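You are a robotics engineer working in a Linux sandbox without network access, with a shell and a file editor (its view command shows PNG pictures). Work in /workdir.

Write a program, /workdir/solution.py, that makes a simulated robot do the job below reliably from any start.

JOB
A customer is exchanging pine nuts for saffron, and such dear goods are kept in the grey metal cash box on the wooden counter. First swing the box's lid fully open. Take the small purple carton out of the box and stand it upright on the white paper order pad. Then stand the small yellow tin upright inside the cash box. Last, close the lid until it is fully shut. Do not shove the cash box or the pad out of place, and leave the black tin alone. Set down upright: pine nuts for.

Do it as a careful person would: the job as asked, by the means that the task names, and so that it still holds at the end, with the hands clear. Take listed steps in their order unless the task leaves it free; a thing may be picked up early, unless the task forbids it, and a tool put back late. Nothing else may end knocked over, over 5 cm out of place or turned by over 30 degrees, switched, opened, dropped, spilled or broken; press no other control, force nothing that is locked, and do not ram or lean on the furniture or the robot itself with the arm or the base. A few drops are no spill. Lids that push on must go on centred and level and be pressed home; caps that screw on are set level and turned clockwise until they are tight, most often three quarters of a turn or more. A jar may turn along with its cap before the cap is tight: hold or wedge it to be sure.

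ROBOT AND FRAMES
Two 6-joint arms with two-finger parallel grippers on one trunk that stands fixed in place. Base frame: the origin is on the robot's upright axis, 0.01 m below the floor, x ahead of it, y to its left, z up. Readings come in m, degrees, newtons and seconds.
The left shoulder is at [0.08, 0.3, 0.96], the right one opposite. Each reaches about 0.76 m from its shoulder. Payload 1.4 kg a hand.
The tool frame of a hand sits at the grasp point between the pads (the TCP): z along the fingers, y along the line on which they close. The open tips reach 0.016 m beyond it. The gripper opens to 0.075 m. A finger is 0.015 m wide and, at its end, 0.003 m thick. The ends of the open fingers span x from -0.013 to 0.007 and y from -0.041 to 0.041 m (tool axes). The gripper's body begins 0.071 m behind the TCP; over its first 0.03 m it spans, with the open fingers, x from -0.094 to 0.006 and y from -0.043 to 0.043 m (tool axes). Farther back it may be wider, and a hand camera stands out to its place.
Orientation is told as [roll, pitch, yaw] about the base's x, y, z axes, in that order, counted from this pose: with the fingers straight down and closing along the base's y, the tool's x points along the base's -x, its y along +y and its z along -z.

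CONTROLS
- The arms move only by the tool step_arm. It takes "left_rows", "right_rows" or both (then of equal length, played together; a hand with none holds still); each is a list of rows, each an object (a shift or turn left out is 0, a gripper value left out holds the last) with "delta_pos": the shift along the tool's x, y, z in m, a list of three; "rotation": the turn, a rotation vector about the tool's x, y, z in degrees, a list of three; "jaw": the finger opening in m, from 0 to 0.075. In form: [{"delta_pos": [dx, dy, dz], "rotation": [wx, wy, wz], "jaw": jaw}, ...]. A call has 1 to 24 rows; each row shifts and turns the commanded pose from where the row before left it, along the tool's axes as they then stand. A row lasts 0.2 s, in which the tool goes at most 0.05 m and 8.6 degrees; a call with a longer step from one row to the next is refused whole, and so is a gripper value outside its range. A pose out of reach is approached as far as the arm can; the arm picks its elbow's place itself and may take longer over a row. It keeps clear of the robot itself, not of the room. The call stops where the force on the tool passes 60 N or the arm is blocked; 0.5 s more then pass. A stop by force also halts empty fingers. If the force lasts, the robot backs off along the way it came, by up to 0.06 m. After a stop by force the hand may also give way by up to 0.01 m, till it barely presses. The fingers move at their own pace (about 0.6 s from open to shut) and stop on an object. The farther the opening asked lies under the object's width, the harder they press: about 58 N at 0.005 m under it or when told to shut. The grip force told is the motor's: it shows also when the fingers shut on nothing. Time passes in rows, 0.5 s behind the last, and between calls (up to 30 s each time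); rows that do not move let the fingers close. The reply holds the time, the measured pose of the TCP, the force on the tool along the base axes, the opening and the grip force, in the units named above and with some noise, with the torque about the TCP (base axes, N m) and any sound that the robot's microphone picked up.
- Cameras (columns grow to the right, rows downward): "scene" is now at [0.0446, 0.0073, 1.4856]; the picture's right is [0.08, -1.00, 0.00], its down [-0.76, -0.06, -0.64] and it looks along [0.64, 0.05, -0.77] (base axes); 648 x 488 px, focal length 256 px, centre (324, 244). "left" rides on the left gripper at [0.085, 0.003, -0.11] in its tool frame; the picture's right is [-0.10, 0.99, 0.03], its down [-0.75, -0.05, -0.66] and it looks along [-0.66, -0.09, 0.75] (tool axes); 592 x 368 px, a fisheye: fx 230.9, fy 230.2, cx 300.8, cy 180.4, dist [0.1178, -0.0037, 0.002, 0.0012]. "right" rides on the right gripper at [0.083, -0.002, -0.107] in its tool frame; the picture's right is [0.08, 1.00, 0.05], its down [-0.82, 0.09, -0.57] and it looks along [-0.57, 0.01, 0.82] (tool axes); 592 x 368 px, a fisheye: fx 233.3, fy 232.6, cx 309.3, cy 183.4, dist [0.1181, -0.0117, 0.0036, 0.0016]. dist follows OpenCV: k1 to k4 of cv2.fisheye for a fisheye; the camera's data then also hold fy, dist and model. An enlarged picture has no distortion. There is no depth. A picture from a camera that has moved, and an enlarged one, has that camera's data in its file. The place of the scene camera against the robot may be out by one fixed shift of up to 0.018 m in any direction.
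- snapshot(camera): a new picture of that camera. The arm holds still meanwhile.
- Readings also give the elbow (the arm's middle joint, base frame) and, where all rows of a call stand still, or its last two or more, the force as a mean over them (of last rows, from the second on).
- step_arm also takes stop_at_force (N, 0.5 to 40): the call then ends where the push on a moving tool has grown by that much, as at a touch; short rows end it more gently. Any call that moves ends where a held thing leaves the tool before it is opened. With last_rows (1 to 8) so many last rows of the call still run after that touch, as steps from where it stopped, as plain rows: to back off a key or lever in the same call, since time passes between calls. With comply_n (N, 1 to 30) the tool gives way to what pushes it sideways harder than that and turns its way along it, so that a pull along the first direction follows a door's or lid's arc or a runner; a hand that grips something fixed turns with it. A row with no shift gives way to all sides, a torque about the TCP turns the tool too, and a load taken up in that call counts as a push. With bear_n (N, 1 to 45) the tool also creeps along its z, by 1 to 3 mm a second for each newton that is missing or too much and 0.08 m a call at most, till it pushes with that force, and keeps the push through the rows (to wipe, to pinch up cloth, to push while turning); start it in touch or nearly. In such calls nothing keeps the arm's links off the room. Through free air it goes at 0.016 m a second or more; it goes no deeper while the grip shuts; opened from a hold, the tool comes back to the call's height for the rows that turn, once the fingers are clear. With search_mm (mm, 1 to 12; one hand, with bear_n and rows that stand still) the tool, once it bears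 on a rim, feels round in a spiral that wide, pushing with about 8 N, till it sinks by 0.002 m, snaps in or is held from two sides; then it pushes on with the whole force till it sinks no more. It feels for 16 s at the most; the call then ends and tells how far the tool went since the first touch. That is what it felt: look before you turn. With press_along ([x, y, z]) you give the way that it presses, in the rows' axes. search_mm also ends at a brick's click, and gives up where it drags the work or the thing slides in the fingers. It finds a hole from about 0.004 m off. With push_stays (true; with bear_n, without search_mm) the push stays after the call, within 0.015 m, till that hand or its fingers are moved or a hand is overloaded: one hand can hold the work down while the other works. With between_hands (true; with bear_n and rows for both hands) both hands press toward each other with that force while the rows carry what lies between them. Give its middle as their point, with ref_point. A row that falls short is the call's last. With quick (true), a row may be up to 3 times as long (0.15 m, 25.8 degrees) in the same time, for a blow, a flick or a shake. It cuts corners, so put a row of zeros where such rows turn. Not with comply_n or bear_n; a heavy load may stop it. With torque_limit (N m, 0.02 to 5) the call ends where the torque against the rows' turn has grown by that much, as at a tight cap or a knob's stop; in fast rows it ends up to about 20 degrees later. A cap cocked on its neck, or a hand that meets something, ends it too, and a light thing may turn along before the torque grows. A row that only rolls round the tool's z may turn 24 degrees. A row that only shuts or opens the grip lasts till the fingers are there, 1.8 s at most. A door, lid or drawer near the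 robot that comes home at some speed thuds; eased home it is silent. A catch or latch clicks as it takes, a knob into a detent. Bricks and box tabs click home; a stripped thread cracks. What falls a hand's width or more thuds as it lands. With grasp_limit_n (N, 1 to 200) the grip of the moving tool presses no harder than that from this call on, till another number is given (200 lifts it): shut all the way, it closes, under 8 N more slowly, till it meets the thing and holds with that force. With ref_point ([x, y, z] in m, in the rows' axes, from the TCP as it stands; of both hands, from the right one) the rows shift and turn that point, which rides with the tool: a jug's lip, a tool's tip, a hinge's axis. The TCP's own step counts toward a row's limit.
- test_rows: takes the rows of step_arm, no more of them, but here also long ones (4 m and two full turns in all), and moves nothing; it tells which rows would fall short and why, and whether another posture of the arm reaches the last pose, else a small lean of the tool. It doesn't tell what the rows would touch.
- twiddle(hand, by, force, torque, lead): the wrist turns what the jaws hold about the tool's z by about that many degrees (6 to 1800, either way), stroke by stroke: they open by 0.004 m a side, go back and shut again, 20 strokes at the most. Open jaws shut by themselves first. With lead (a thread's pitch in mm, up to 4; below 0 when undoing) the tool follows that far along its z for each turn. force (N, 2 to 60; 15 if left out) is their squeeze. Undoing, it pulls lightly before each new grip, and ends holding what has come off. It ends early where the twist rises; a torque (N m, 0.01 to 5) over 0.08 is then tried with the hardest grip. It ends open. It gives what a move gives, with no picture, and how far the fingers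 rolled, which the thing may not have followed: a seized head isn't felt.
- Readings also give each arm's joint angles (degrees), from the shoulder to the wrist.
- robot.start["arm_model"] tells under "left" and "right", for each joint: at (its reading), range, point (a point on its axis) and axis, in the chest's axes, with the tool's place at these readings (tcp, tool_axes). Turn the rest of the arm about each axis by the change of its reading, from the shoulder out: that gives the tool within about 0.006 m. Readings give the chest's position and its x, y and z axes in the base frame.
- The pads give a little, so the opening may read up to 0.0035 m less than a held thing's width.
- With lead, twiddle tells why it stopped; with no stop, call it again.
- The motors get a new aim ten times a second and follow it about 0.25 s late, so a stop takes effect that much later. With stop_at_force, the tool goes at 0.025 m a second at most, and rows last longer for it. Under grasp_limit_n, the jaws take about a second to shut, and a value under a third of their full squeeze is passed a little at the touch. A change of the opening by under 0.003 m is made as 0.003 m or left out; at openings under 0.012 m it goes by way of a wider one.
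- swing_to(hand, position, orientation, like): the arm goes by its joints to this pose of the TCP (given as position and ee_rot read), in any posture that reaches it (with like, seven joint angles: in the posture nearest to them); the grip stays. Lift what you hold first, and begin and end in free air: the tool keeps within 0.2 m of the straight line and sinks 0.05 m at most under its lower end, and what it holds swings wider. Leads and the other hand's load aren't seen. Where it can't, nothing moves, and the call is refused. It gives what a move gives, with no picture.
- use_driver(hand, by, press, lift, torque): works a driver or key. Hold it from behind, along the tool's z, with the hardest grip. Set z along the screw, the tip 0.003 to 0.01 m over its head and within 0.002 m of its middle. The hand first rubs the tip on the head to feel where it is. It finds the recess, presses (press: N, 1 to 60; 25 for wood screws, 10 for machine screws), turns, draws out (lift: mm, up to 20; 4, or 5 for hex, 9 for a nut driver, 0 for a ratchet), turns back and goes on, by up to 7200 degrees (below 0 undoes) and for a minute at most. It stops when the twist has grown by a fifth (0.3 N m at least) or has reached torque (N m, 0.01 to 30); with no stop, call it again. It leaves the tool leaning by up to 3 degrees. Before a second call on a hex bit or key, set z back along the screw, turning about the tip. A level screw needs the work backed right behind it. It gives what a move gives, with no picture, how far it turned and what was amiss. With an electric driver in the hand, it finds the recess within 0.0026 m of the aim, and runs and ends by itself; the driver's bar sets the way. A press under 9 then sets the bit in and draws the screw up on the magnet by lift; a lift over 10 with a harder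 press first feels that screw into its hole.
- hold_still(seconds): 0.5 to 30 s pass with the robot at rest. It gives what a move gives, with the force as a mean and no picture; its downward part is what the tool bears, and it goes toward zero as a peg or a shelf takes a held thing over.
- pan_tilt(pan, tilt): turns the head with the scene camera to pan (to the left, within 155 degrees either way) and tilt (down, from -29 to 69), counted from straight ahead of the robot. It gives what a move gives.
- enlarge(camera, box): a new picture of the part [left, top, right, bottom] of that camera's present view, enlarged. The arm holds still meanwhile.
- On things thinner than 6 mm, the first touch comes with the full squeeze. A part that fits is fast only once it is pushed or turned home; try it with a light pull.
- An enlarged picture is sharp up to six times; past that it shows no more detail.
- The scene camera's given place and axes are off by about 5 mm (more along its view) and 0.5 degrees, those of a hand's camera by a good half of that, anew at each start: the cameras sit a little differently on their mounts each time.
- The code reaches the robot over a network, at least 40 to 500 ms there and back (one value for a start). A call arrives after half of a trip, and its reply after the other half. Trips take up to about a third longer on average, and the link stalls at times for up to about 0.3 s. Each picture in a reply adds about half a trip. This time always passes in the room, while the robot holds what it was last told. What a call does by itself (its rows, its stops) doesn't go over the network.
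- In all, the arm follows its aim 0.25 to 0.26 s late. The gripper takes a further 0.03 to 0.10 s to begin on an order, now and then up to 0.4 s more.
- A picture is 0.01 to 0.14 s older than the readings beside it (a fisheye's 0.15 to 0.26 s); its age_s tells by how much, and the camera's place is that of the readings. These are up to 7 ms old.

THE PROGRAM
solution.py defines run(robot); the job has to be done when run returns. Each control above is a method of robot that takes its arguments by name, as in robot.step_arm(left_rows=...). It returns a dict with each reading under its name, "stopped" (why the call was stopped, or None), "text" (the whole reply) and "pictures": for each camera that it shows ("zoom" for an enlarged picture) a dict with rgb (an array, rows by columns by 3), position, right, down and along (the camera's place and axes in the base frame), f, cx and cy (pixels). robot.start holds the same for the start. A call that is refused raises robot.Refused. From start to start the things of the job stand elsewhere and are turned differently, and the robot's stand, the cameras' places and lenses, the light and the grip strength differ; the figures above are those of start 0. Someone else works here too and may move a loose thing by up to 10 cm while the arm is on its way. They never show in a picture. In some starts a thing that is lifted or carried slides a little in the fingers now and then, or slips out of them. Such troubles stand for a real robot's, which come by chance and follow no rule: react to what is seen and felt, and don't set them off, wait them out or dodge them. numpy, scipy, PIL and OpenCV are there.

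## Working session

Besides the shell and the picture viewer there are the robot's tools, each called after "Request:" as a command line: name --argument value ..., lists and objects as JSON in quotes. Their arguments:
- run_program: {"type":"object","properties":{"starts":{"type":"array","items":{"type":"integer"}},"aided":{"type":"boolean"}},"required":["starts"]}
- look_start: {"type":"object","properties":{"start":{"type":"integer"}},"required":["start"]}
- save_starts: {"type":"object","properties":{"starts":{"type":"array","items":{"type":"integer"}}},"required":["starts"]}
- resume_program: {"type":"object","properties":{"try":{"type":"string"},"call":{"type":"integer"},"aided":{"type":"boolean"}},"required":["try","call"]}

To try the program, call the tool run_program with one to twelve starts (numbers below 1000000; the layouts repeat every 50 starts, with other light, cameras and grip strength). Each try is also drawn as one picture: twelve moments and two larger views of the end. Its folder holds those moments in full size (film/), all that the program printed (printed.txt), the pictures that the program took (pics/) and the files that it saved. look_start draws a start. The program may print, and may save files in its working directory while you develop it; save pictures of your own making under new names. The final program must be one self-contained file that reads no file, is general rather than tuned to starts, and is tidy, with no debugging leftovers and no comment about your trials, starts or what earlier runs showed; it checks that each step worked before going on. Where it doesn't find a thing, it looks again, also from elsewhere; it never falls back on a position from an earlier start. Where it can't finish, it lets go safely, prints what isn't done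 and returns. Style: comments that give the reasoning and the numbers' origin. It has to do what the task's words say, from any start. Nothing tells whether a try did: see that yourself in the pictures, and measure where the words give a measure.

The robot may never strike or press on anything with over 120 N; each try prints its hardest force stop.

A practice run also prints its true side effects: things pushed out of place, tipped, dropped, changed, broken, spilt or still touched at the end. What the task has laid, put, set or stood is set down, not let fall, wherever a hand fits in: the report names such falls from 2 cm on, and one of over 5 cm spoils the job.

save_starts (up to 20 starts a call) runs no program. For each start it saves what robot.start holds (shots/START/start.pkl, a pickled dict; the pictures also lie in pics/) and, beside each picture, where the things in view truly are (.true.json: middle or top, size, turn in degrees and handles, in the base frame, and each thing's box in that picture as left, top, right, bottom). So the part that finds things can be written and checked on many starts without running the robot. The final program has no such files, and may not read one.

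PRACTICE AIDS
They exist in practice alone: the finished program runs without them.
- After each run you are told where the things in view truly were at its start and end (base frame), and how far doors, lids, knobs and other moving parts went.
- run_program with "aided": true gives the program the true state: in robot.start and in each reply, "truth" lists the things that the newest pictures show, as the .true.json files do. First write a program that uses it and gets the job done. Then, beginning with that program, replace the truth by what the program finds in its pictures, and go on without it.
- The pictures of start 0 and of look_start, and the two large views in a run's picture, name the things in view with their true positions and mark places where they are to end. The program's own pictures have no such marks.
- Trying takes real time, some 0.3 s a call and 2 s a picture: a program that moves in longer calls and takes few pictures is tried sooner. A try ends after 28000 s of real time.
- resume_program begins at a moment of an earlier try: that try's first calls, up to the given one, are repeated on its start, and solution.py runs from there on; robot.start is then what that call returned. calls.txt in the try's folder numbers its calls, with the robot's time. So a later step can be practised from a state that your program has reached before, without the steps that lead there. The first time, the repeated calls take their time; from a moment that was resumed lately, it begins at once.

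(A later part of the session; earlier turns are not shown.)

View /workdir/pics/m.png

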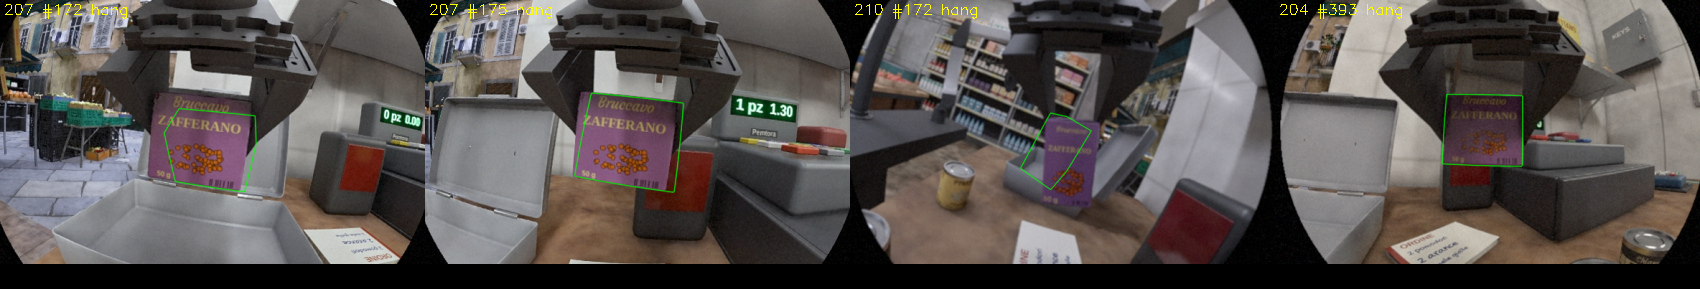

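```bash
cd /workdir && wc -l src/*.py && cat src/a_base.py src/c_arm.py
```

```text
   77 src/a_base.py
  412 src/b_see.py
  283 src/c_arm.py
   54 src/d_head.py
  417 src/e_lid.py
  310 src/f_carry.py
  145 src/g_job.py
 1698 total
"""Exchange the saffron carton in the cash box for the tin of pine nuts.

1. Open the lid. Its catch holds more than the box weighs, so the left hand
   keeps the box down by the seam while the right one tugs at the lid's lip.
   The left hand then leads the lid to its stop.
2. Stand the purple carton on the order pad.
3. Stand the yellow tin in the box.
4. Let the lid down and see that its catch clicks.

The head camera finds the things by colour and outline. The arms are soft and
misread their pose, so each hand takes its last aim with its own camera and
finds heights by touch. Forces come from aiming the soft joints beyond the pose.
After each step the head looks again; what has slipped or been moved is found
anew and, if it lies, stood up.

Lengths are in m, angles in degrees and forces in N, in the base frame.
"""

from collections import namedtuple
from contextlib import suppress
from itertools import product

import cv2
import numpy as np
from scipy.interpolate import RegularGridInterpolator
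from scipy.ndimage import distance_transform_edt, gaussian_filter1d, label, map_coordinates
from scipy.optimize import least_squares
from scipy.spatial.transform import Rotation

UP = np.array([0.0, 0.0, 1.0])
COUNTER = 0.90              # a shop counter's usual height; each hand corrects it by sight and touch


class Failure(Exception):
    """A step that cannot be finished."""


# ---------------------------------------------------------------- geometry

def unit(vector):
    vector = np.asarray(vector, float)
    return vector / np.linalg.norm(vector)


def rotvec(matrix):
    return Rotation.from_matrix(matrix).as_rotvec(degrees=True)


def from_rotvec(degrees):
    return cv2.Rodrigues(np.radians(degrees))[0]


def turn(axis, degrees):
    return from_rotvec(unit(axis) * degrees)


def level(heading):
    """The level unit vector with this heading (degrees left of straight ahead)."""
    return np.array([np.cos(np.radians(heading)), np.sin(np.radians(heading)), 0])


def heading_of(vector):
    return np.degrees(np.arctan2(vector[1], vector[0]))


def wrap(degrees, period=360):
    return (degrees + period / 2) % period - period / 2


def ramp(values, zero, one):
    return np.clip((values - zero) / (one - zero), 0, 1)


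def grid(xs, ys, zs):
    return np.array(list(product(xs, ys, zs)), float)


# ---------------------------------------------------------------- arms

OPEN = 0.075                # widest opening of the jaws
TIP = 0.016                 # the fingertips lie this far beyond the TCP
CAMERA = np.array([0.092, 0, -0.13])    # the hand camera's housing: a 2 cm cube on a thin rod, behind the lens
HAND_DOWN = np.diag([-1.0, 1.0, -1.0])


def hand_axes(heading, tilt, roll=0):
    """Tool axes with the fingers raised by tilt from straight down toward heading.

    With no roll the jaws close level and the camera hangs under the hand; with
    a roll of 90 degrees either way one finger lies above the other.
    """
    return turn(UP, heading) @ turn([0, 1, 0], -tilt) @ HAND_DOWN @ turn(UP, roll)


def hand_gap(points, position, axes, opening):
    """How far a hand stays from the points.

    The shape follows the gripper's given measures; the parts behind the fingers
    count 1 cm larger than they are, for the error of the hand's turn.
    """
    local = (points - position) @ axes
    x, y, back = local[:, 0], abs(local[:, 1]), -local[:, 2]
    half_width = np.interp(back, (-TIP, 0.02, 0.07, 0.11, 0.14), (0.003, 0.011, 0.035, 0.035, 0.02)) + opening / 2
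    bulge = np.interp(back, (-TIP, 0.02, 0.06), (0.013, 0.035, 0.104))
    body = np.max([-TIP - back, back - 0.28, y - half_width, x - 0.007, -x - bulge], axis=0)
    rod = np.linalg.norm([x - np.clip(x, 0, CAMERA[0]), y, back + CAMERA[2]], axis=0) - 0.015
    return min(body.min(), rod.min(), np.linalg.norm(local - CAMERA, axis=1).min() - 0.025)


class Arm:
    """One arm: its kinematics, the pose it was told (aim) and the pose it reads."""

    # Lengths and joint ranges as robot.start["arm_model"] gives them. The elbow
    # is straight at 13.75 degrees and is kept 5 degrees short of that.
    SHOULDER, UPPER, FORE, WRIST, KINK = 0.02, 0.264, 0.2522, 0.074, 13.75
    TOOL = np.array([0.044, 0.0, 0.1663])
    LOWEST = np.array([-100, -60, 19, -88, -88, -118])
    HIGHEST = np.array([100, 100, 175, 88, 88, 118])
    # N m per radian: the motors' torque against the joints' lag behind the aim.
    STIFFNESS = np.array([80, 80, 80, 10, 10, 10])

    def __init__(self, robot, side):
        self.robot, self.side = robot, side
        self.outward = 1 if side == "left" else -1
        # The first joint's axis, just behind the shoulder.
        self.base = np.array([0.06, 0.3 * self.outward, 0.96])
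        # The stance at rest: above all things, and beside the head camera's view of them.
        self.home = np.array([*(self.base + [0.22, 0.13 * self.outward, 0.16]), 30 * self.outward, 30])
        self.heard, self.squint = "", 0.0
        # Where this arm finds things, less where the head camera sees them.
        self.offset = self.doubted_offset = np.zeros(3)
        self.read(robot.start)
        self.aim, self.aim_axes = self.position, self.axes

    def read(self, reply):
        """Take in a reply; False if the call was stopped, which sets the aim back to the hand."""
        self.position = np.array(reply[f"{self.side}_position"])
        self.axes = Rotation.from_euler("xyz", reply[f"{self.side}_ee_rot"], degrees=True).as_matrix() @ HAND_DOWN
        self.width, self.squeeze = reply[f"{self.side}_width"], reply[f"{self.side}_finger_force"]
        self.heard += "".join(line for line in reply["text"].splitlines() if line.startswith("heard"))
        if reply.get("stopped"):
            self.aim, self.aim_axes = self.position, self.axes
        return not reply.get("stopped")

    def joints(self, position, axes):
        """The joint angles for a pose of the TCP; the elbow loses a degree for each mm out of reach."""
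        wrist = position - axes @ self.TOOL - self.base
        out, across = level(heading_of(wrist)), level(heading_of(wrist) + 90)
        thumb, fingers = axes[:, 0], axes[:, 2]
        link = unit(fingers - (fingers @ across) * across)
        square = np.cross(across, link)
        far, high = (wrist - self.WRIST * link) @ out - self.SHOULDER, wrist[2] - self.WRIST * link[2]
        stretch = (far ** 2 + high ** 2 - self.UPPER ** 2 - self.FORE ** 2) / (2 * self.UPPER * self.FORE)
        bend = np.arccos(max(stretch, -1)) if stretch < 1 else 2.25 * (1 - stretch)
        shoulder = heading_of((high, far)) - heading_of((self.UPPER + self.FORE * np.cos(bend),
                                                         self.FORE * np.sin(bend)))
        elbow = np.degrees(bend) + self.KINK
        return np.array([heading_of(wrist), shoulder, elbow,
                         heading_of((link[2], link @ out)) % 360 - shoulder - elbow,
                         np.degrees(np.arcsin(fingers @ across)),
                         heading_of((square @ thumb, np.cross(square, thumb) @ fingers))])

    def pose(self, joints):
        """The pose of the TCP at these joint angles."""
        out, across = level(joints[0]), level(joints[0] + 90)
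        upper, fore, link = (turn(across, angle) @ UP for angle in np.cumsum(joints[1:4]) - [0, self.KINK, 0])
        square = np.cross(across, link)
        fingers = turn(square, -joints[4]) @ link
        thumb = turn(fingers, joints[5]) @ square
        axes = np.column_stack([thumb, np.cross(fingers, thumb), fingers])
        wrist = self.base + self.SHOULDER * out + self.UPPER * upper + self.FORE * fore + self.WRIST * link
        return wrist + axes @ self.TOOL, axes

    def bearing_of(self, point):
        return heading_of(point - self.base)

    def slack(self, poses):
        """How many degrees the joints stay from their limits in all of the poses."""
        joints = np.array([self.joints(*pose) for pose in poses])
        return np.minimum(joints - self.LOWEST, self.HIGHEST - joints).min()

    def lag(self, position, axes, force, point=(0, 0, 0)):
        """By how many degrees the soft joints give way when a point of the hand exerts a force."""
        joints = self.joints(position, axes)
        places = [origin + turned @ point for origin, turned in map(self.pose, [joints, *(joints + 0.01 * np.eye(6))])]
        return np.degrees((np.array(places[1:]) - places[0]) @ force / np.radians(0.01) / self.STIFFNESS)

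    def pushing(self, position, axes, force, point=(0, 0, 0)):
        """The aim at which the hand exerts a force while it stays in this pose."""
        joints = self.joints(position, axes) + self.lag(position, axes, force, point)
        return self.pose(np.clip(joints, self.LOWEST, self.HIGHEST))

    def rows(self, poses, step, degrees, jaw=None):
        """The rows that lead the aim through the poses, step metres and so many degrees a row at most."""
        rows = []
        for (start, start_axes), (position, axes) in zip([(self.aim, self.aim_axes), *poses], poses):
            whole_turn = rotvec(start_axes.T @ axes)
            count = int(max(np.linalg.norm(position - start) / step, np.linalg.norm(whole_turn) / degrees)) + 1
            for done in range(count):
                now = start_axes @ from_rotvec(whole_turn * done / count)
                rows.append({"delta_pos": ((position - start) @ now / count).tolist(),
                             "rotation": (whole_turn / count).tolist(),
                             **({} if jaw is None else {"jaw": float(jaw)})})
        return rows

    def follow(self, poses, step=0.03, jaw=None, **options):
        """Go through the poses, as far as the joints' ranges allow. False if the robot stopped the move."""
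        if self.slack(poses) < -3: say("!! range", self.side, self.slack(poses), self.joints(*poses[-1]))
        # A row that falls short would leave the robot with another aim than the one noted here.
        poses = [self.attainable(*pose) for pose in poses]
        # The robot takes 8.6 degrees a row and 24 rows a call.
        rows = self.rows(poses, step, 8, jaw)
        self.aim, self.aim_axes = poses[-1]
        return all(self.read(self.robot.step_arm(**{f"{self.side}_rows": rows[first:first + 24]}, **options))
                   for first in range(0, len(rows), 24))

    def move(self, position, axes=None, **options):
        return self.follow([(position, self.aim_axes if axes is None else axes)], **options)

    def shift(self, by, **options):
        return self.move(self.aim + by, **options)

    def set_jaws(self, opening, **options):
        return self.move(self.aim, jaw=opening, **options)

    def settle(self, position, tolerance, along):
        """Work off the joints' friction until the hand reads the position along some directions."""
        for _ in range(10):
            miss = along.T @ along @ (position - self.position)
            distance = np.linalg.norm(miss)
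            # An aim that leads by 16 mm has overcome all friction, so then something is in the way.
            if distance < tolerance or (self.aim - self.position) @ miss > 0.016 * distance:
                break
            self.shift(unit(miss) * np.clip(distance, 1.8 * tolerance, 0.006))

    def reachable(self, position, axes, spare=2):
        """The position, drawn toward the shoulder until the elbow has some degrees to spare.

        Level jaws slide back along the sides of what stands between them.
        """
        inward, across = -level(self.bearing_of(position)), axes[:, 1]
        if abs(across[2]) < 0.1 and abs(inward @ across) < 0.75:
            inward = unit(inward - inward @ across * across)
        for _ in range(300):
            if self.joints(position, axes)[2] >= self.LOWEST[2] + spare:
                break
            position = position + 0.001 * inward
        return position

    def attainable(self, position, axes):
        """The pose, brought within the joints' ranges; the hand's turn gives way before its place does."""
        for _ in range(3):
            joints = self.joints(self.reachable(position, axes, 0), axes)
            reached, axes = self.pose(np.clip(joints, self.LOWEST, self.HIGHEST))
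        return reached, axes

    def lower(self, target, steer=0.0):
        """Creep down to the target's height; False if the hand is held up before.

        The force reading drowns in the joints' friction, but the position is
        steady to 0.1 mm: at a touch the hand stays behind its aim, and 8 mm of
        that press with 1 to 2 N.
        """
        top, lags = self.position[2], [self.position[2] - self.aim[2]]
        while self.position[2] > target[2] + 0.002:
            step = np.clip(steer * (target - self.position), -0.004, 0.004) * [1, 1, 0] - 0.004 * UP
            stuck = self.position[2] > top - 0.003 and self.aim[2] > top - 0.008
            moved = self.move(self.reachable(self.aim + step, self.aim_axes))
            # At first the joints stick, until the aim leads by some mm.
            lags = [*([] if stuck else lags), self.position[2] - self.aim[2]]
            if not moved or lags[-1] - min(lags[-6:]) > 0.012:
                say("held up", np.array(lags) * 1000)
                return False
        say("lowered", np.array(lags) * 1000)
        return True

    def travel(self, position, axes, **options):
        """Go to a pose through free air, by the joints, never lower than the lower end."""
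        start, end = self.joints(self.aim, self.aim_axes), self.joints(position, axes)
        floor = min(self.aim[2], position[2])
        poses = [self.pose(joints) for joints in np.linspace(start, end, int(abs(end - start).max() / 6) + 2)[1:]]
        done = self.follow([(np.maximum(point, [-9, -9, floor]), turned) for point, turned in poses], **options)
        # Friction accounts for 1 cm at most. Beyond that the robot has cut the move short and
        # taken the pose it reached as its aim.
        if np.linalg.norm(self.aim - self.position) > 0.02:
            self.aim, self.aim_axes = self.position, self.axes
            return False
        return done

    def park(self):
        """Rise clear of the counter and swing out of the head camera's sight."""
        position = self.home[:3]
        if self.aim[2] < position[2] - 0.06:
            heading = heading_of(self.aim - self.base)
            risen = self.aim - 0.02 * level(heading) + (position[2] - 0.04 - self.aim[2]) * UP
            # High up the wrist cannot keep the fingers pointing down.
            self.move(risen, self.aim_axes if self.slack([(risen, self.aim_axes)]) > 0 else hand_axes(heading, 30))
        self.travel(position, hand_axes(*self.home[3:]), step=0.045)

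    def withdraw(self):
        """Back off along the fingers, then park."""
        backs = [(self.aim - back * self.aim_axes[:, 2], self.aim_axes) for back in (0.015, 0.03, 0.045, 0.06)]
        self.follow([(self.aim, self.aim_axes), *(pose for pose in backs if self.slack([pose]) > 0)], step=0.015)
        self.park()

    def finger_misses(self, view, side):
        """How far along the jaws a dark finger's inner edge shows from where it is, at twelve points."""
        across = np.arange(-0.008, 0.008, 0.0002)
        lines = np.array([[(-0.013 - 0.3 * (TIP - z), side * self.width / 2 + y, z) for y in across]
                          for z in np.linspace(-0.015, 0.008, 12)])
        light = view.sample(view.light, self.position + lines @ self.axes.T)
        return across[(side * gaussian_filter1d(light, 4, order=1, mode="nearest")).argmin(1)]

    def look(self):
        """The hand camera's view. Its given place is some mm off; along the jaws the fingers show by how much."""
        # The picture is up to 0.26 s older than its pose: let the arm come to rest.
        self.read(self.robot.hold_still(seconds=0.5))
        view = View(self.robot.snapshot(camera=self.side)["pictures"][self.side])
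        middles = (self.finger_misses(view, -1) + self.finger_misses(view, 1)) / 2
        # Against a dark background the edges scatter; then the last value holds.
        if (abs(middles - np.median(middles)) < 0.0005).mean() > 0.7:
            self.squint = np.median(middles)
        view.eye -= self.squint * self.axes[:, 1]
        return view


def both_rows(aims):
    """One row a hand for each entry of aims, which gives both arms a pose."""
    return {f"{arm.side}_rows": arm.rows([aim[arm] for aim in aims], np.inf, np.inf) for arm in aims[0]}


def can_pass(aims):
    """Whether the robot lets both arms' aims go this way; it keeps them clear of each other."""
    return "short" not in next(iter(aims[0])).robot.test_rows(**both_rows(aims))["text"]


def play(aims, **options):
    """Move both arms through the aims. False if the robot stopped the move."""
    reply = next(iter(aims[0])).robot.step_arm(**both_rows(aims), **options)
    for arm, (arm.aim, arm.aim_axes) in aims[-1].items():
        arm.read(reply)
    return not reply["stopped"]


def move_together(aim, degrees=1.5):
    """Lead both arms to a new aim at the same pace, with so many degrees a row for the fastest joint.

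    If the aims would meet on the way, the shoulders bow apart by some degrees. False if even that does not help.
    """
    spans = {arm: (arm.joints(arm.aim, arm.aim_axes), arm.joints(*pose)) for arm, pose in aim.items()}
    count = min(int(max(abs(end - start).max() for start, end in spans.values()) / degrees) + 1, 24)
    for bow in np.outer(range(4), np.eye(6)[0]):
        aims = [{arm: arm.pose(start + (end - start) * share + arm.outward * bow * np.sin(np.pi * share))
                 for arm, (start, end) in spans.items()} for share in np.arange(1, count + 1) / count]
        if can_pass(aims):
            return play(aims)
        say("!! bow", bow[0])
    return False
```

```bash
cd /workdir && cat src/e_lid.py
```

```text
# ---------------------------------------------------------------- the lid

class LidHand:
    """A hand at the front of the cash box, with one finger above the other and the camera toward the other arm."""

    RIM = 0.170             # from the hinge to the lid's front wall

    def __init__(self, arm, head, box):
        self.arm, self.head = arm, head
        # The box as the head sees it, and as this arm's own readings place it.
        self.seen = self.box = box
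        self.ahead, self.leftward = level(box.heading), level(box.heading + 90)
        # The hand's heading against the box's, and how far left of the lock it works.
        self.skew = self.aside = 0

    def directions(self, angle):
        """Along the lid away from the hinge, and the way in which it opens."""
        swing = turn(self.leftward, angle)
        return swing @ -self.ahead, swing @ UP

    def rim(self, angle, inward=0.0):
        return (self.box.at(Box.HINGE) + self.aside * self.leftward
                + (self.RIM * self.box.scale - inward) * self.directions(angle)[0])

    def hand(self, point, tilt=80, deep=0.0, opening=OPEN):
        """The pose that has the lower fingertip so deep beyond the point."""
        axes = hand_axes(self.box.heading + self.skew, tilt, -90 * self.arm.outward)
        return point - axes @ self.lower_tip(opening) + deep * axes[:, 2], axes

    def lower_tip(self, opening):
        return np.array([0, self.arm.outward * opening / 2, TIP])

    def before(self, height, gap=0.0, *posture):
        """In front of the shut box; heights count from the seam between box and lid."""
        return self.hand(self.rim(0) - gap * self.ahead + height * UP, *posture)

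    def bearing(self, angle, pose, inward=0.0):
        """The aim that bears the lid's weight, 2.3 N at the rim and none at 75 degrees, where it balances."""
        outward, opening = self.directions(angle)
        return self.arm.pushing(*pose, 2.3 * np.cos(np.radians(angle + 15)) * opening - inward * outward)

    def aim_at_lock(self, reach):
        """Correct the box's place, sideways and in height, by where the hand's camera sees the lock."""
        view, lock = self.arm.look(), self.box.lock()
        score, seen = lock.best_shift(view, Lock.colour(view), np.array([self.leftward, UP]), reach)
        note("lock", view, seen, score)
        say("lock shift", (seen.foot - lock.foot) * 1000, score)
        if score > Lock.least_score:
            self.box = self.box.moved(seen.foot - lock.foot)

    def touch(self, expected):
        """Creep up to the box; False if the finger misses it.

        The box slides at less force than the arm feels, but the head sees it move by 0.6 mm.
        """
        arm, edge = self.arm, self.head.rear_edge(self.seen)
        while (arm.aim - expected) @ self.ahead < 0.05 and arm.joints(arm.aim, arm.aim_axes)[2] > Arm.LOWEST[2] + 2:
            arm.shift(0.004 * self.ahead + np.clip(0.4 * (expected - arm.position), -0.002, 0.002) * UP)
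            nudge = np.correlate(self.head.rear_edge(self.seen), edge, "full").argmax() - len(edge) + 1
            if nudge >= 3:
                say("touched", nudge * 0.2, (arm.position - expected) * 1000)
                self.box = self.box.moved((arm.position - expected) @ self.ahead * self.ahead)
                self.seen = self.seen.moved(0.0002 * nudge * self.ahead)
                return True
        return False

    def follow_box(self, seen):
        """Keep up with a box that the head has seen move."""
        self.box, self.seen = self.box.moved(seen.foot - self.seen.foot), seen


class Lifter(LidHand):
    """The right hand: it pinches the lip above the lock, near its left end, to pull the catch open."""

    TILT = 85               # nearly level, so that the pads lie flat on the lip
    JAWS = 0.032            # the lip and 11 mm of play above and below it
    ASIDE = 0.016           # near the left hand, so that the two forces do not tip the box

    def at_lip(self, gap=0.0, above=0.0):
        """The lip is 10 mm thick and begins just above the seam."""
        self.aside = self.ASIDE
        return self.before(0.006 + above, gap, self.TILT, 0, 0)

    def is_clear_of(self, tin, least=0.015):
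        return min(hand_gap(tin.points(), *self.at_lip(gap), self.JAWS) for gap in (0, 0.025, 0.05)) > least

    def clear_spots(self, spots, tin):
        """The nearest of the spots where the tin is well out of this hand's way and not in the other's."""
        spots = [spot for spot in spots if (self.seen.foot - spot) @ self.leftward > 0.1
                 and self.is_clear_of(tin.moved(spot - tin.foot), 0.035)]
        return sorted(spots, key=lambda spot: np.linalg.norm(spot - tin.foot))[:12]

    def waiting(self):
        """A pose between the lip and the arm's park: drawn in, but with the wrist already bent."""
        arm = self.arm
        there, home = arm.joints(*self.at_lip(0.04, 0.08)), arm.joints(arm.home[:3], hand_axes(*arm.home[3:]))
        return arm.pose(there + (home - there) * [0.5, 1, 1, 0.4, 0, 0])

    def pinch_lip(self):
        arm = self.arm
        arm.travel(*self.waiting(), jaw=self.JAWS, step=0.045)
        arm.travel(*self.at_lip(0.04, 0.08))
        # At the lip's height the lower finger would hide the lock.
        arm.move(*self.at_lip(0.04, 0.05), step=0.015)
        self.aim_at_lock(0.055)
        for _ in range(4):
            arm.move(*self.at_lip(0.035, 0.018), step=0.015)
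            self.aim_at_lock(0.028)
            arm.follow([self.at_lip(0.035), self.at_lip(0.02)], step=0.008)
            arm.settle(self.at_lip()[0], 0.0015, np.array([self.leftward, UP]))
            if self.touch(self.at_lip()[0]):
                arm.set_jaws(0, grasp_limit_n=200)
                say("lip", arm.width, (arm.position - self.at_lip()[0]) * 1000)
                if 0.004 < arm.width < 0.015:
                    return True
                arm.set_jaws(self.JAWS)
            arm.move(*self.at_lip(0.035), step=0.015)
        return False

    def draw_back(self, place):
        """Each touch nudges the box ahead: bring it back to its place, and 8 mm more for the touches to come."""
        arm, start = self.arm, self.arm.position
        arm.settle(start + place - self.seen.foot - 0.008 * self.ahead, 0.001, self.ahead[None])
        arm.shift((arm.position - arm.aim) @ self.ahead * self.ahead)
        self.follow_box(self.seen.moved((arm.position - start) @ self.ahead * self.ahead))
        say("drawn", (arm.position - start) * 1000, arm.width)

    def let_go(self):
        """The camera lies under the other hand and has to come out sideways."""
        arm = self.arm
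        arm.move(arm.position, arm.axes, step=0.004)
        arm.set_jaws(self.JAWS)
        say("gone 1")
        arm.shift(-0.04 * arm.aim_axes[:, 2], step=0.01)
        arm.shift((self.at_lip(0, 0.09)[0] - arm.aim) * UP - 0.16 * self.leftward, step=0.02)
        say("gone 2")
        arm.travel(*self.waiting())
        arm.park()


class Swinger(LidHand):
    """The left hand: it holds the box down while the catch is pulled, and swings the lid."""

    DEPTH = 0.029           # from the lid's rim to the inside of its top
    NAIL_TILT = 43          # steep enough to press down on the box's wall, flat enough to enter the seam

    def __init__(self, arm, head, box):
        super().__init__(arm, head, box)

        def ease(skew):
            """Joints far from their limits, a straight wrist, and the open lid within reach of level fingers."""
            self.skew = skew
            slack = arm.slack([self.before(-0.04, 0.06), self.before(0.07, 0.06),
                               self.hooking(62, 0.02, 3), self.hooking(3, -0.04)])
            bend = abs(arm.joints(*self.before(0))[4])
            position, axes = self.stretched(self.rim(Box.STOP), 80, 0.02)
            short = max((self.hand(self.rim(Box.STOP), 103, 0.02)[0] - position) @ self.ahead, 0)
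            return 4 * min(slack, 8) - 0.5 * max(bend, 25) - abs(skew) - 30 * axes[2, 2] - 2000 * short

        self.skew = self.swing_skew = max((-22, -15, -8, 0, 8, 15), key=ease)
        self.nail_skew = self.sag = 0

    def stretched(self, point, tilt, *fingers):
        """The hand's pose at a point, with the wrist lowered as far as the reach demands."""
        while tilt < 103 and self.arm.joints(*self.hand(point, tilt, *fingers))[2] < Arm.LOWEST[2] + 6:
            tilt += 1
        position, axes = self.hand(point, tilt, *fingers)
        return self.arm.reachable(position, axes, 3), axes

    def hooking(self, angle, deep, pull=0.0, below=0.0, opening=OPEN):
        """The lower finger lies so deep under the lid's front wall, flat from 80 degrees on, and pulls it outward."""
        tilt = np.interp(angle, (0, 30, 62, 80, Box.STOP), (53, 82, 100, 100, 80))
        return self.bearing(angle, self.stretched(self.rim(angle, 0.003 + below), tilt, deep, opening), -pull)

    def locate(self):
        """Sight the lock and touch the wall beside it; False if the finger misses the box."""
        arm, self.skew, self.aside = self.arm, self.swing_skew, 0
        arm.travel(*self.before(0.07, 0.05), jaw=OPEN)
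        arm.move(*self.before(0.01, 0.05))
        self.aim_at_lock(0.05)
        for gap in (0.04, 0.015, 0.015):
            arm.move(*self.before(-0.022, gap))
            touched, touch = self.touch(self.before(-0.022)[0]), arm.position
            arm.move(*self.before(-0.03, 0.025), step=0.01)
            # With the distance known the sighting gives the true height: was it the wall, not the lip?
            self.aim_at_lock(0.024)
            say("touch height", (touch - self.before(0)[0])[2])
            if touched and -0.036 < (touch - self.before(0)[0])[2] < -0.006:
                break
        arm.park()
        return touched

    def at_seam(self, height, gap=0.0, aside=0.0):
        """The nail's pose: fingers steep, a finger's width beyond the end of the lip; flatter high up, for reach."""
        self.skew, self.aside = self.nail_skew, 0.052 + aside
        return self.before(height, gap, self.NAIL_TILT + 14 * ramp(height, 0.04, 0.09))

    def feel_top(self):
        """The fingers sag less when they point down, so the height is felt anew, on the lid's top."""
        arm, top = self.arm, self.at_seam(Box.size[2] - Box.HINGE[2], -0.025)[0]
        arm.travel(*self.at_seam(0.09, -0.025), jaw=OPEN)
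        arm.move(top + 0.015 * UP, step=0.012)
        arm.lower(top - 0.05 * UP)
        say("top", (arm.position - top) * 1000)
        self.sag = (top - arm.position)[2]
        self.box = self.box.moved(-self.sag * UP)
        arm.follow([self.at_seam(0.055, gap) for gap in (-0.025, 0.025)], step=0.012)

    def set_nail(self, aside):
        """Put the lower fingertip against the lid's wall, from where it can slide down into the seam."""
        arm, wall = self.arm, self.at_seam(0.012, 0, aside)
        arm.move(wall[0] - 0.025 * self.ahead, wall[1], step=0.012)
        arm.settle(wall[0], 0.002, np.array([self.leftward, UP]))
        arm.follow([wall, arm.pushing(*wall, 2 * self.ahead - UP, self.lower_tip(OPEN))], step=0.005)
        say("nail", self.tip() * 1000, arm.joints(arm.position, arm.axes))

    def tip(self):
        """How far the lower fingertip is ahead of, left of and above its place in the seam."""
        return (self.arm.position + self.arm.axes @ self.lower_tip(OPEN) - self.rim(0)) @ turn(UP, self.box.heading)

    def swing_up(self, start):
        """Lead the lid right to its stop; falling there, it could throw the box over.

        The finger's friction brakes it. A pinch this deep would jam and lever the box about.
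        The calls are short, so that the soft arm catches up with the arc in the pause after each.
        """
        arm, deep, poses = self.arm, self.DEPTH * self.box.scale, []
        for angle, self.skew in np.linspace((start + 5, self.skew), (56, self.swing_skew), 10):
            self.box = self.box.moved(self.sag / 10 * UP)
            poses.append(self.hooking(angle, np.interp(angle, (35, 56), (0.02, deep))))
        for part in (poses[:5], poses[5:]):
            arm.follow(part, step=0.01)
        say("inside", (arm.position - arm.aim) * 1000, arm.joints(arm.position, arm.axes) - arm.joints(arm.aim, arm.aim_axes))
        for angles in ((62, 65), (71, 74), (78, 82), (86, 89), (92, 95), (98, 101), (104,)):
            arm.follow([self.hooking(angle, deep, 2.5) for angle in angles], step=0.005)
            say("arc", angles[-1], (arm.position - arm.aim) * 1000, arm.joints(arm.position, arm.axes) - arm.joints(arm.aim, arm.aim_axes))
        arm.move(*self.hooking(Box.STOP - 2, deep, below=0.025), step=0.005)
        say("let go")
        arm.withdraw()

    def pinch(self, deep):
        """Take the open lid by its front wall; the lower finger goes first, so that it lies flat."""
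        arm = self.arm
        arm.travel(*self.hooking(Box.STOP, -0.05, below=0.025), jaw=OPEN)
        arm.move(*self.hooking(Box.STOP, deep, below=0.025), step=0.008)
        for opening in (OPEN, 0.055, 0.035, 0.02):
            arm.move(*self.hooking(Box.STOP, deep, 1, opening=opening), jaw=opening, step=0.008, grasp_limit_n=20)
        arm.set_jaws(0)
        say("pinched", arm.width, (arm.position - arm.aim) * 1000)

    def let_down(self, deep):
        """Draw the lid past its balance, let it ride down on the lower finger and slip that out."""
        arm = self.arm
        for angles in ((103, 101), (98, 95), (91, 87), range(82, 59, -5)):
            arm.follow([self.hooking(angle, deep, 0.5, opening=0.012) for angle in angles], step=0.004, jaw=0)
            say("pull", angles[-1], arm.width, (arm.position - arm.aim) * 1000)
        for opening in (0.035, 0.055, OPEN):
            arm.move(*self.hooking(58, deep, opening=opening), jaw=opening, step=0.008)
        arm.follow([self.hooking(angle, 0.017) for angle in range(54, 3, -5)], step=0.01)
        say("low")
        arm.move(*self.hooking(2, -0.04), step=0.004)
        say("out", arm.heard)
        arm.park()

    def press(self, force):
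        """Push down on the front of the lid."""
        arm = self.arm
        spot = self.box.at((-0.06, 0, Box.size[2]))
        axes = hand_axes(arm.bearing_of(spot), 50)
        arm.travel(spot + 0.06 * UP, axes, jaw=0.03)
        arm.follow([(spot + 0.01 * UP, axes), arm.pushing(spot, axes, -force * UP)], step=0.01)
        say("pressed", force, arm.heard)
        arm.move(spot + 0.07 * UP, axes)
        arm.park()

    def close(self):
        """Let the lid down, with a deeper pinch at each try, and press it if its weight has not made it click."""
        # Where the fingers would have to point upward to reach the lip, take the rim nearer to the arm.
        self.skew = self.swing_skew
        for self.aside in (0, 0.045, 0.09):
            if self.hooking(Box.STOP, 0.024)[1][2, 2] < 0.09:
                break
        say("aside", self.aside)
        for deep in (0.024, 0.032, 0.04, 0.05):
            self.arm.heard = ""
            self.pinch(deep)
            self.let_down(deep)
            if not self.head.sees_lid_up(self.seen):
                break
        else:
            raise Failure("the lid does not come down")
        for force in (6, 20):
            if "click" not in self.arm.heard:
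                self.press(force)
        if "click" not in self.arm.heard:
            raise Failure("the lid is down, but its catch was not heard to click")


class Catch:
    """Both hands' work on the catch.

    The catch holds up to three times the box's weight, and the shut lid covers
    all that the box could be held down by, save the top of its wall in the
    1.5 mm seam. So the left hand hooks a fingertip in there like a nail while
    the right one tugs at the lip. The left upper finger stops the lid's jump.
    """

    AJAR = 15               # degrees; the finger then lies under the lid's rim and above the carton
    REST = (7, 12)          # N up at the lip and down in the seam between tugs; 7 N keep a freed lid ajar
    TUGS = range(12, 49, 4)     # N; catches take up to about 42 N

    def __init__(self, swinger, lifter):
        self.swinger, self.lifter = swinger, lifter
        self.left, self.right = swinger.arm, lifter.arm
        self.nail = self.lip = None

    def strain(self, lift, down):
        """The aims for these forces.

        A push keeps the nail in the seam; the pinch and the counter's friction bear it.
        The hands also pull apart along the seam, which helps their aims to pass each other.
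        """
        push, apart = (4.5 + 0.2 * down) * self.swinger.ahead, min(0.3 * lift, 5) * self.swinger.leftward
        return {self.left: self.left.pushing(*self.nail, push + apart - down * UP, self.swinger.lower_tip(OPEN)),
                self.right: self.right.pushing(*self.lip, lift * UP - apart - 0.7 * push, (0, 0, TIP))}

    def tug(self, lift):
        """The aims from rest up to a tug and back, 8 N apart; the box's own weight takes 4 N of it."""
        levels = np.linspace(self.REST, (lift, max(lift - 4, self.REST[1])), 2 + (lift - 8) // 8)
        return [self.strain(*forces) for forces in (*levels[1:], *levels[::-1])]

    def spread(self, spare):
        """Turn the hands apart until their aims can pass each other: in a tug these lie 0.3 m above and below them."""
        swinger, lifter = self.swinger, self.lifter
        for lifter.skew in range(6, 35, 4):
            swinger.nail_skew = -22 - lifter.skew / 2
            self.nail, self.lip = swinger.at_seam(0, 0.005, -spare), lifter.at_lip()
            way = [{self.left: swinger.at_seam(0.06, 0.03), self.right: lifter.at_lip(0.03)}, self.strain(0, 0),
                   *self.tug(self.TUGS[-1])]
            if self.right.slack([lifter.at_lip(0.04, 0.08), lifter.at_lip(0.04), self.lip]) > 6 and can_pass(way):
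                break
        say("spread", lifter.skew, swinger.nail_skew)

    def seat_nail(self):
        """Slide the fingertip down the lid's wall, slowly, or it would skip the seam. True if it stays there.

        Under load the hand reads some mm low; a tip that has skipped goes down by some cm.
        """
        swinger, left = self.swinger, self.left
        axes, self.lip = left.axes, (self.right.position, self.right.axes)
        for down in (2, 3, 4, 5, 6, 7, 9, 12):
            self.nail = left.position - swinger.tip()[1] * swinger.leftward, axes
            move_together(self.strain(2, down), 0.25)
            say("seat", down, swinger.tip() * 1000)
        if -0.014 < swinger.tip()[2] < 0.008:
            return True
        self.relax()
        return False

    def relax(self):
        move_together({self.left: self.nail, self.right: self.lip})

    def pull(self):
        """Tug harder and harder; a lasting pull the robot would take for a blocked arm. True once the lid is ajar."""
        for lift in self.TUGS:
            aims, seated = self.tug(lift), self.swinger.tip()
            held = can_pass(aims) and play(aims, quick=True) and self.right.width > 0.004
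            say("pull", lift, held, self.swinger.tip() * 1000, (self.right.position - self.lip[0]) * 1000, self.right.width)
            if not held:
                # The lid's jump may tear the lip from the fingers, but then the nail has run in under it.
                ahead, _, up = self.swinger.tip() - seated
                if ahead > 0.012 and up > -0.012:
                    return True
                break
            # Back at rest, the hand is this much higher only if the lid has come with it.
            if self.right.position[2] > self.lip[0][2] + 0.012:
                return True
        self.relax()
        return False

    def hand_over(self):
        """Ease both hands off together and bring the nail's finger up under the lid."""
        swinger, lifter, (position, axes) = self.swinger, self.lifter, self.lip
        rim = swinger.rim(self.AJAR)
        move_together({self.left: swinger.hand(rim - 0.008 * UP, swinger.NAIL_TILT, 0.024),
                       self.right: self.right.pushing(position + rim - swinger.rim(0), axes, 3.5 * UP)})
        say("relaxed", swinger.tip() * 1000, (self.right.position - position) * 1000, self.right.width)
        # A flatter finger bears the lid better, if the right hand's camera leaves room for that.
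        for tilt in (55, swinger.NAIL_TILT):
            if move_together({self.left: swinger.bearing(self.AJAR, swinger.hand(rim, tilt, 0.026), 1)}, 3):
                break
        say("propped", swinger.tip() * 1000, (self.right.position - position) * 1000, self.right.width)

    def open(self, place):
        """True if the lid ends lying on the left hand's lower finger."""
        swinger, lifter = self.swinger, self.lifter
        if not swinger.locate():
            return False
        # About half of the left hand's correction is the head's error, and so holds for the right one too.
        lifter.seen, lifter.box = swinger.seen, swinger.seen.moved((swinger.box.foot - swinger.seen.foot) / 2)
        ajar = False
        if lifter.pinch_lip():
            lifter.draw_back(place)
            swinger.follow_box(lifter.seen)
            swinger.feel_top()
            for aside in (0, 0.005, 0.01):
                swinger.set_nail(aside)
                if self.seat_nail():
                    ajar = self.pull()
                    break
        if ajar:
            self.hand_over()
        lifter.let_go()
        say("lifter gone", swinger.tip() * 1000)
        return ajar
```

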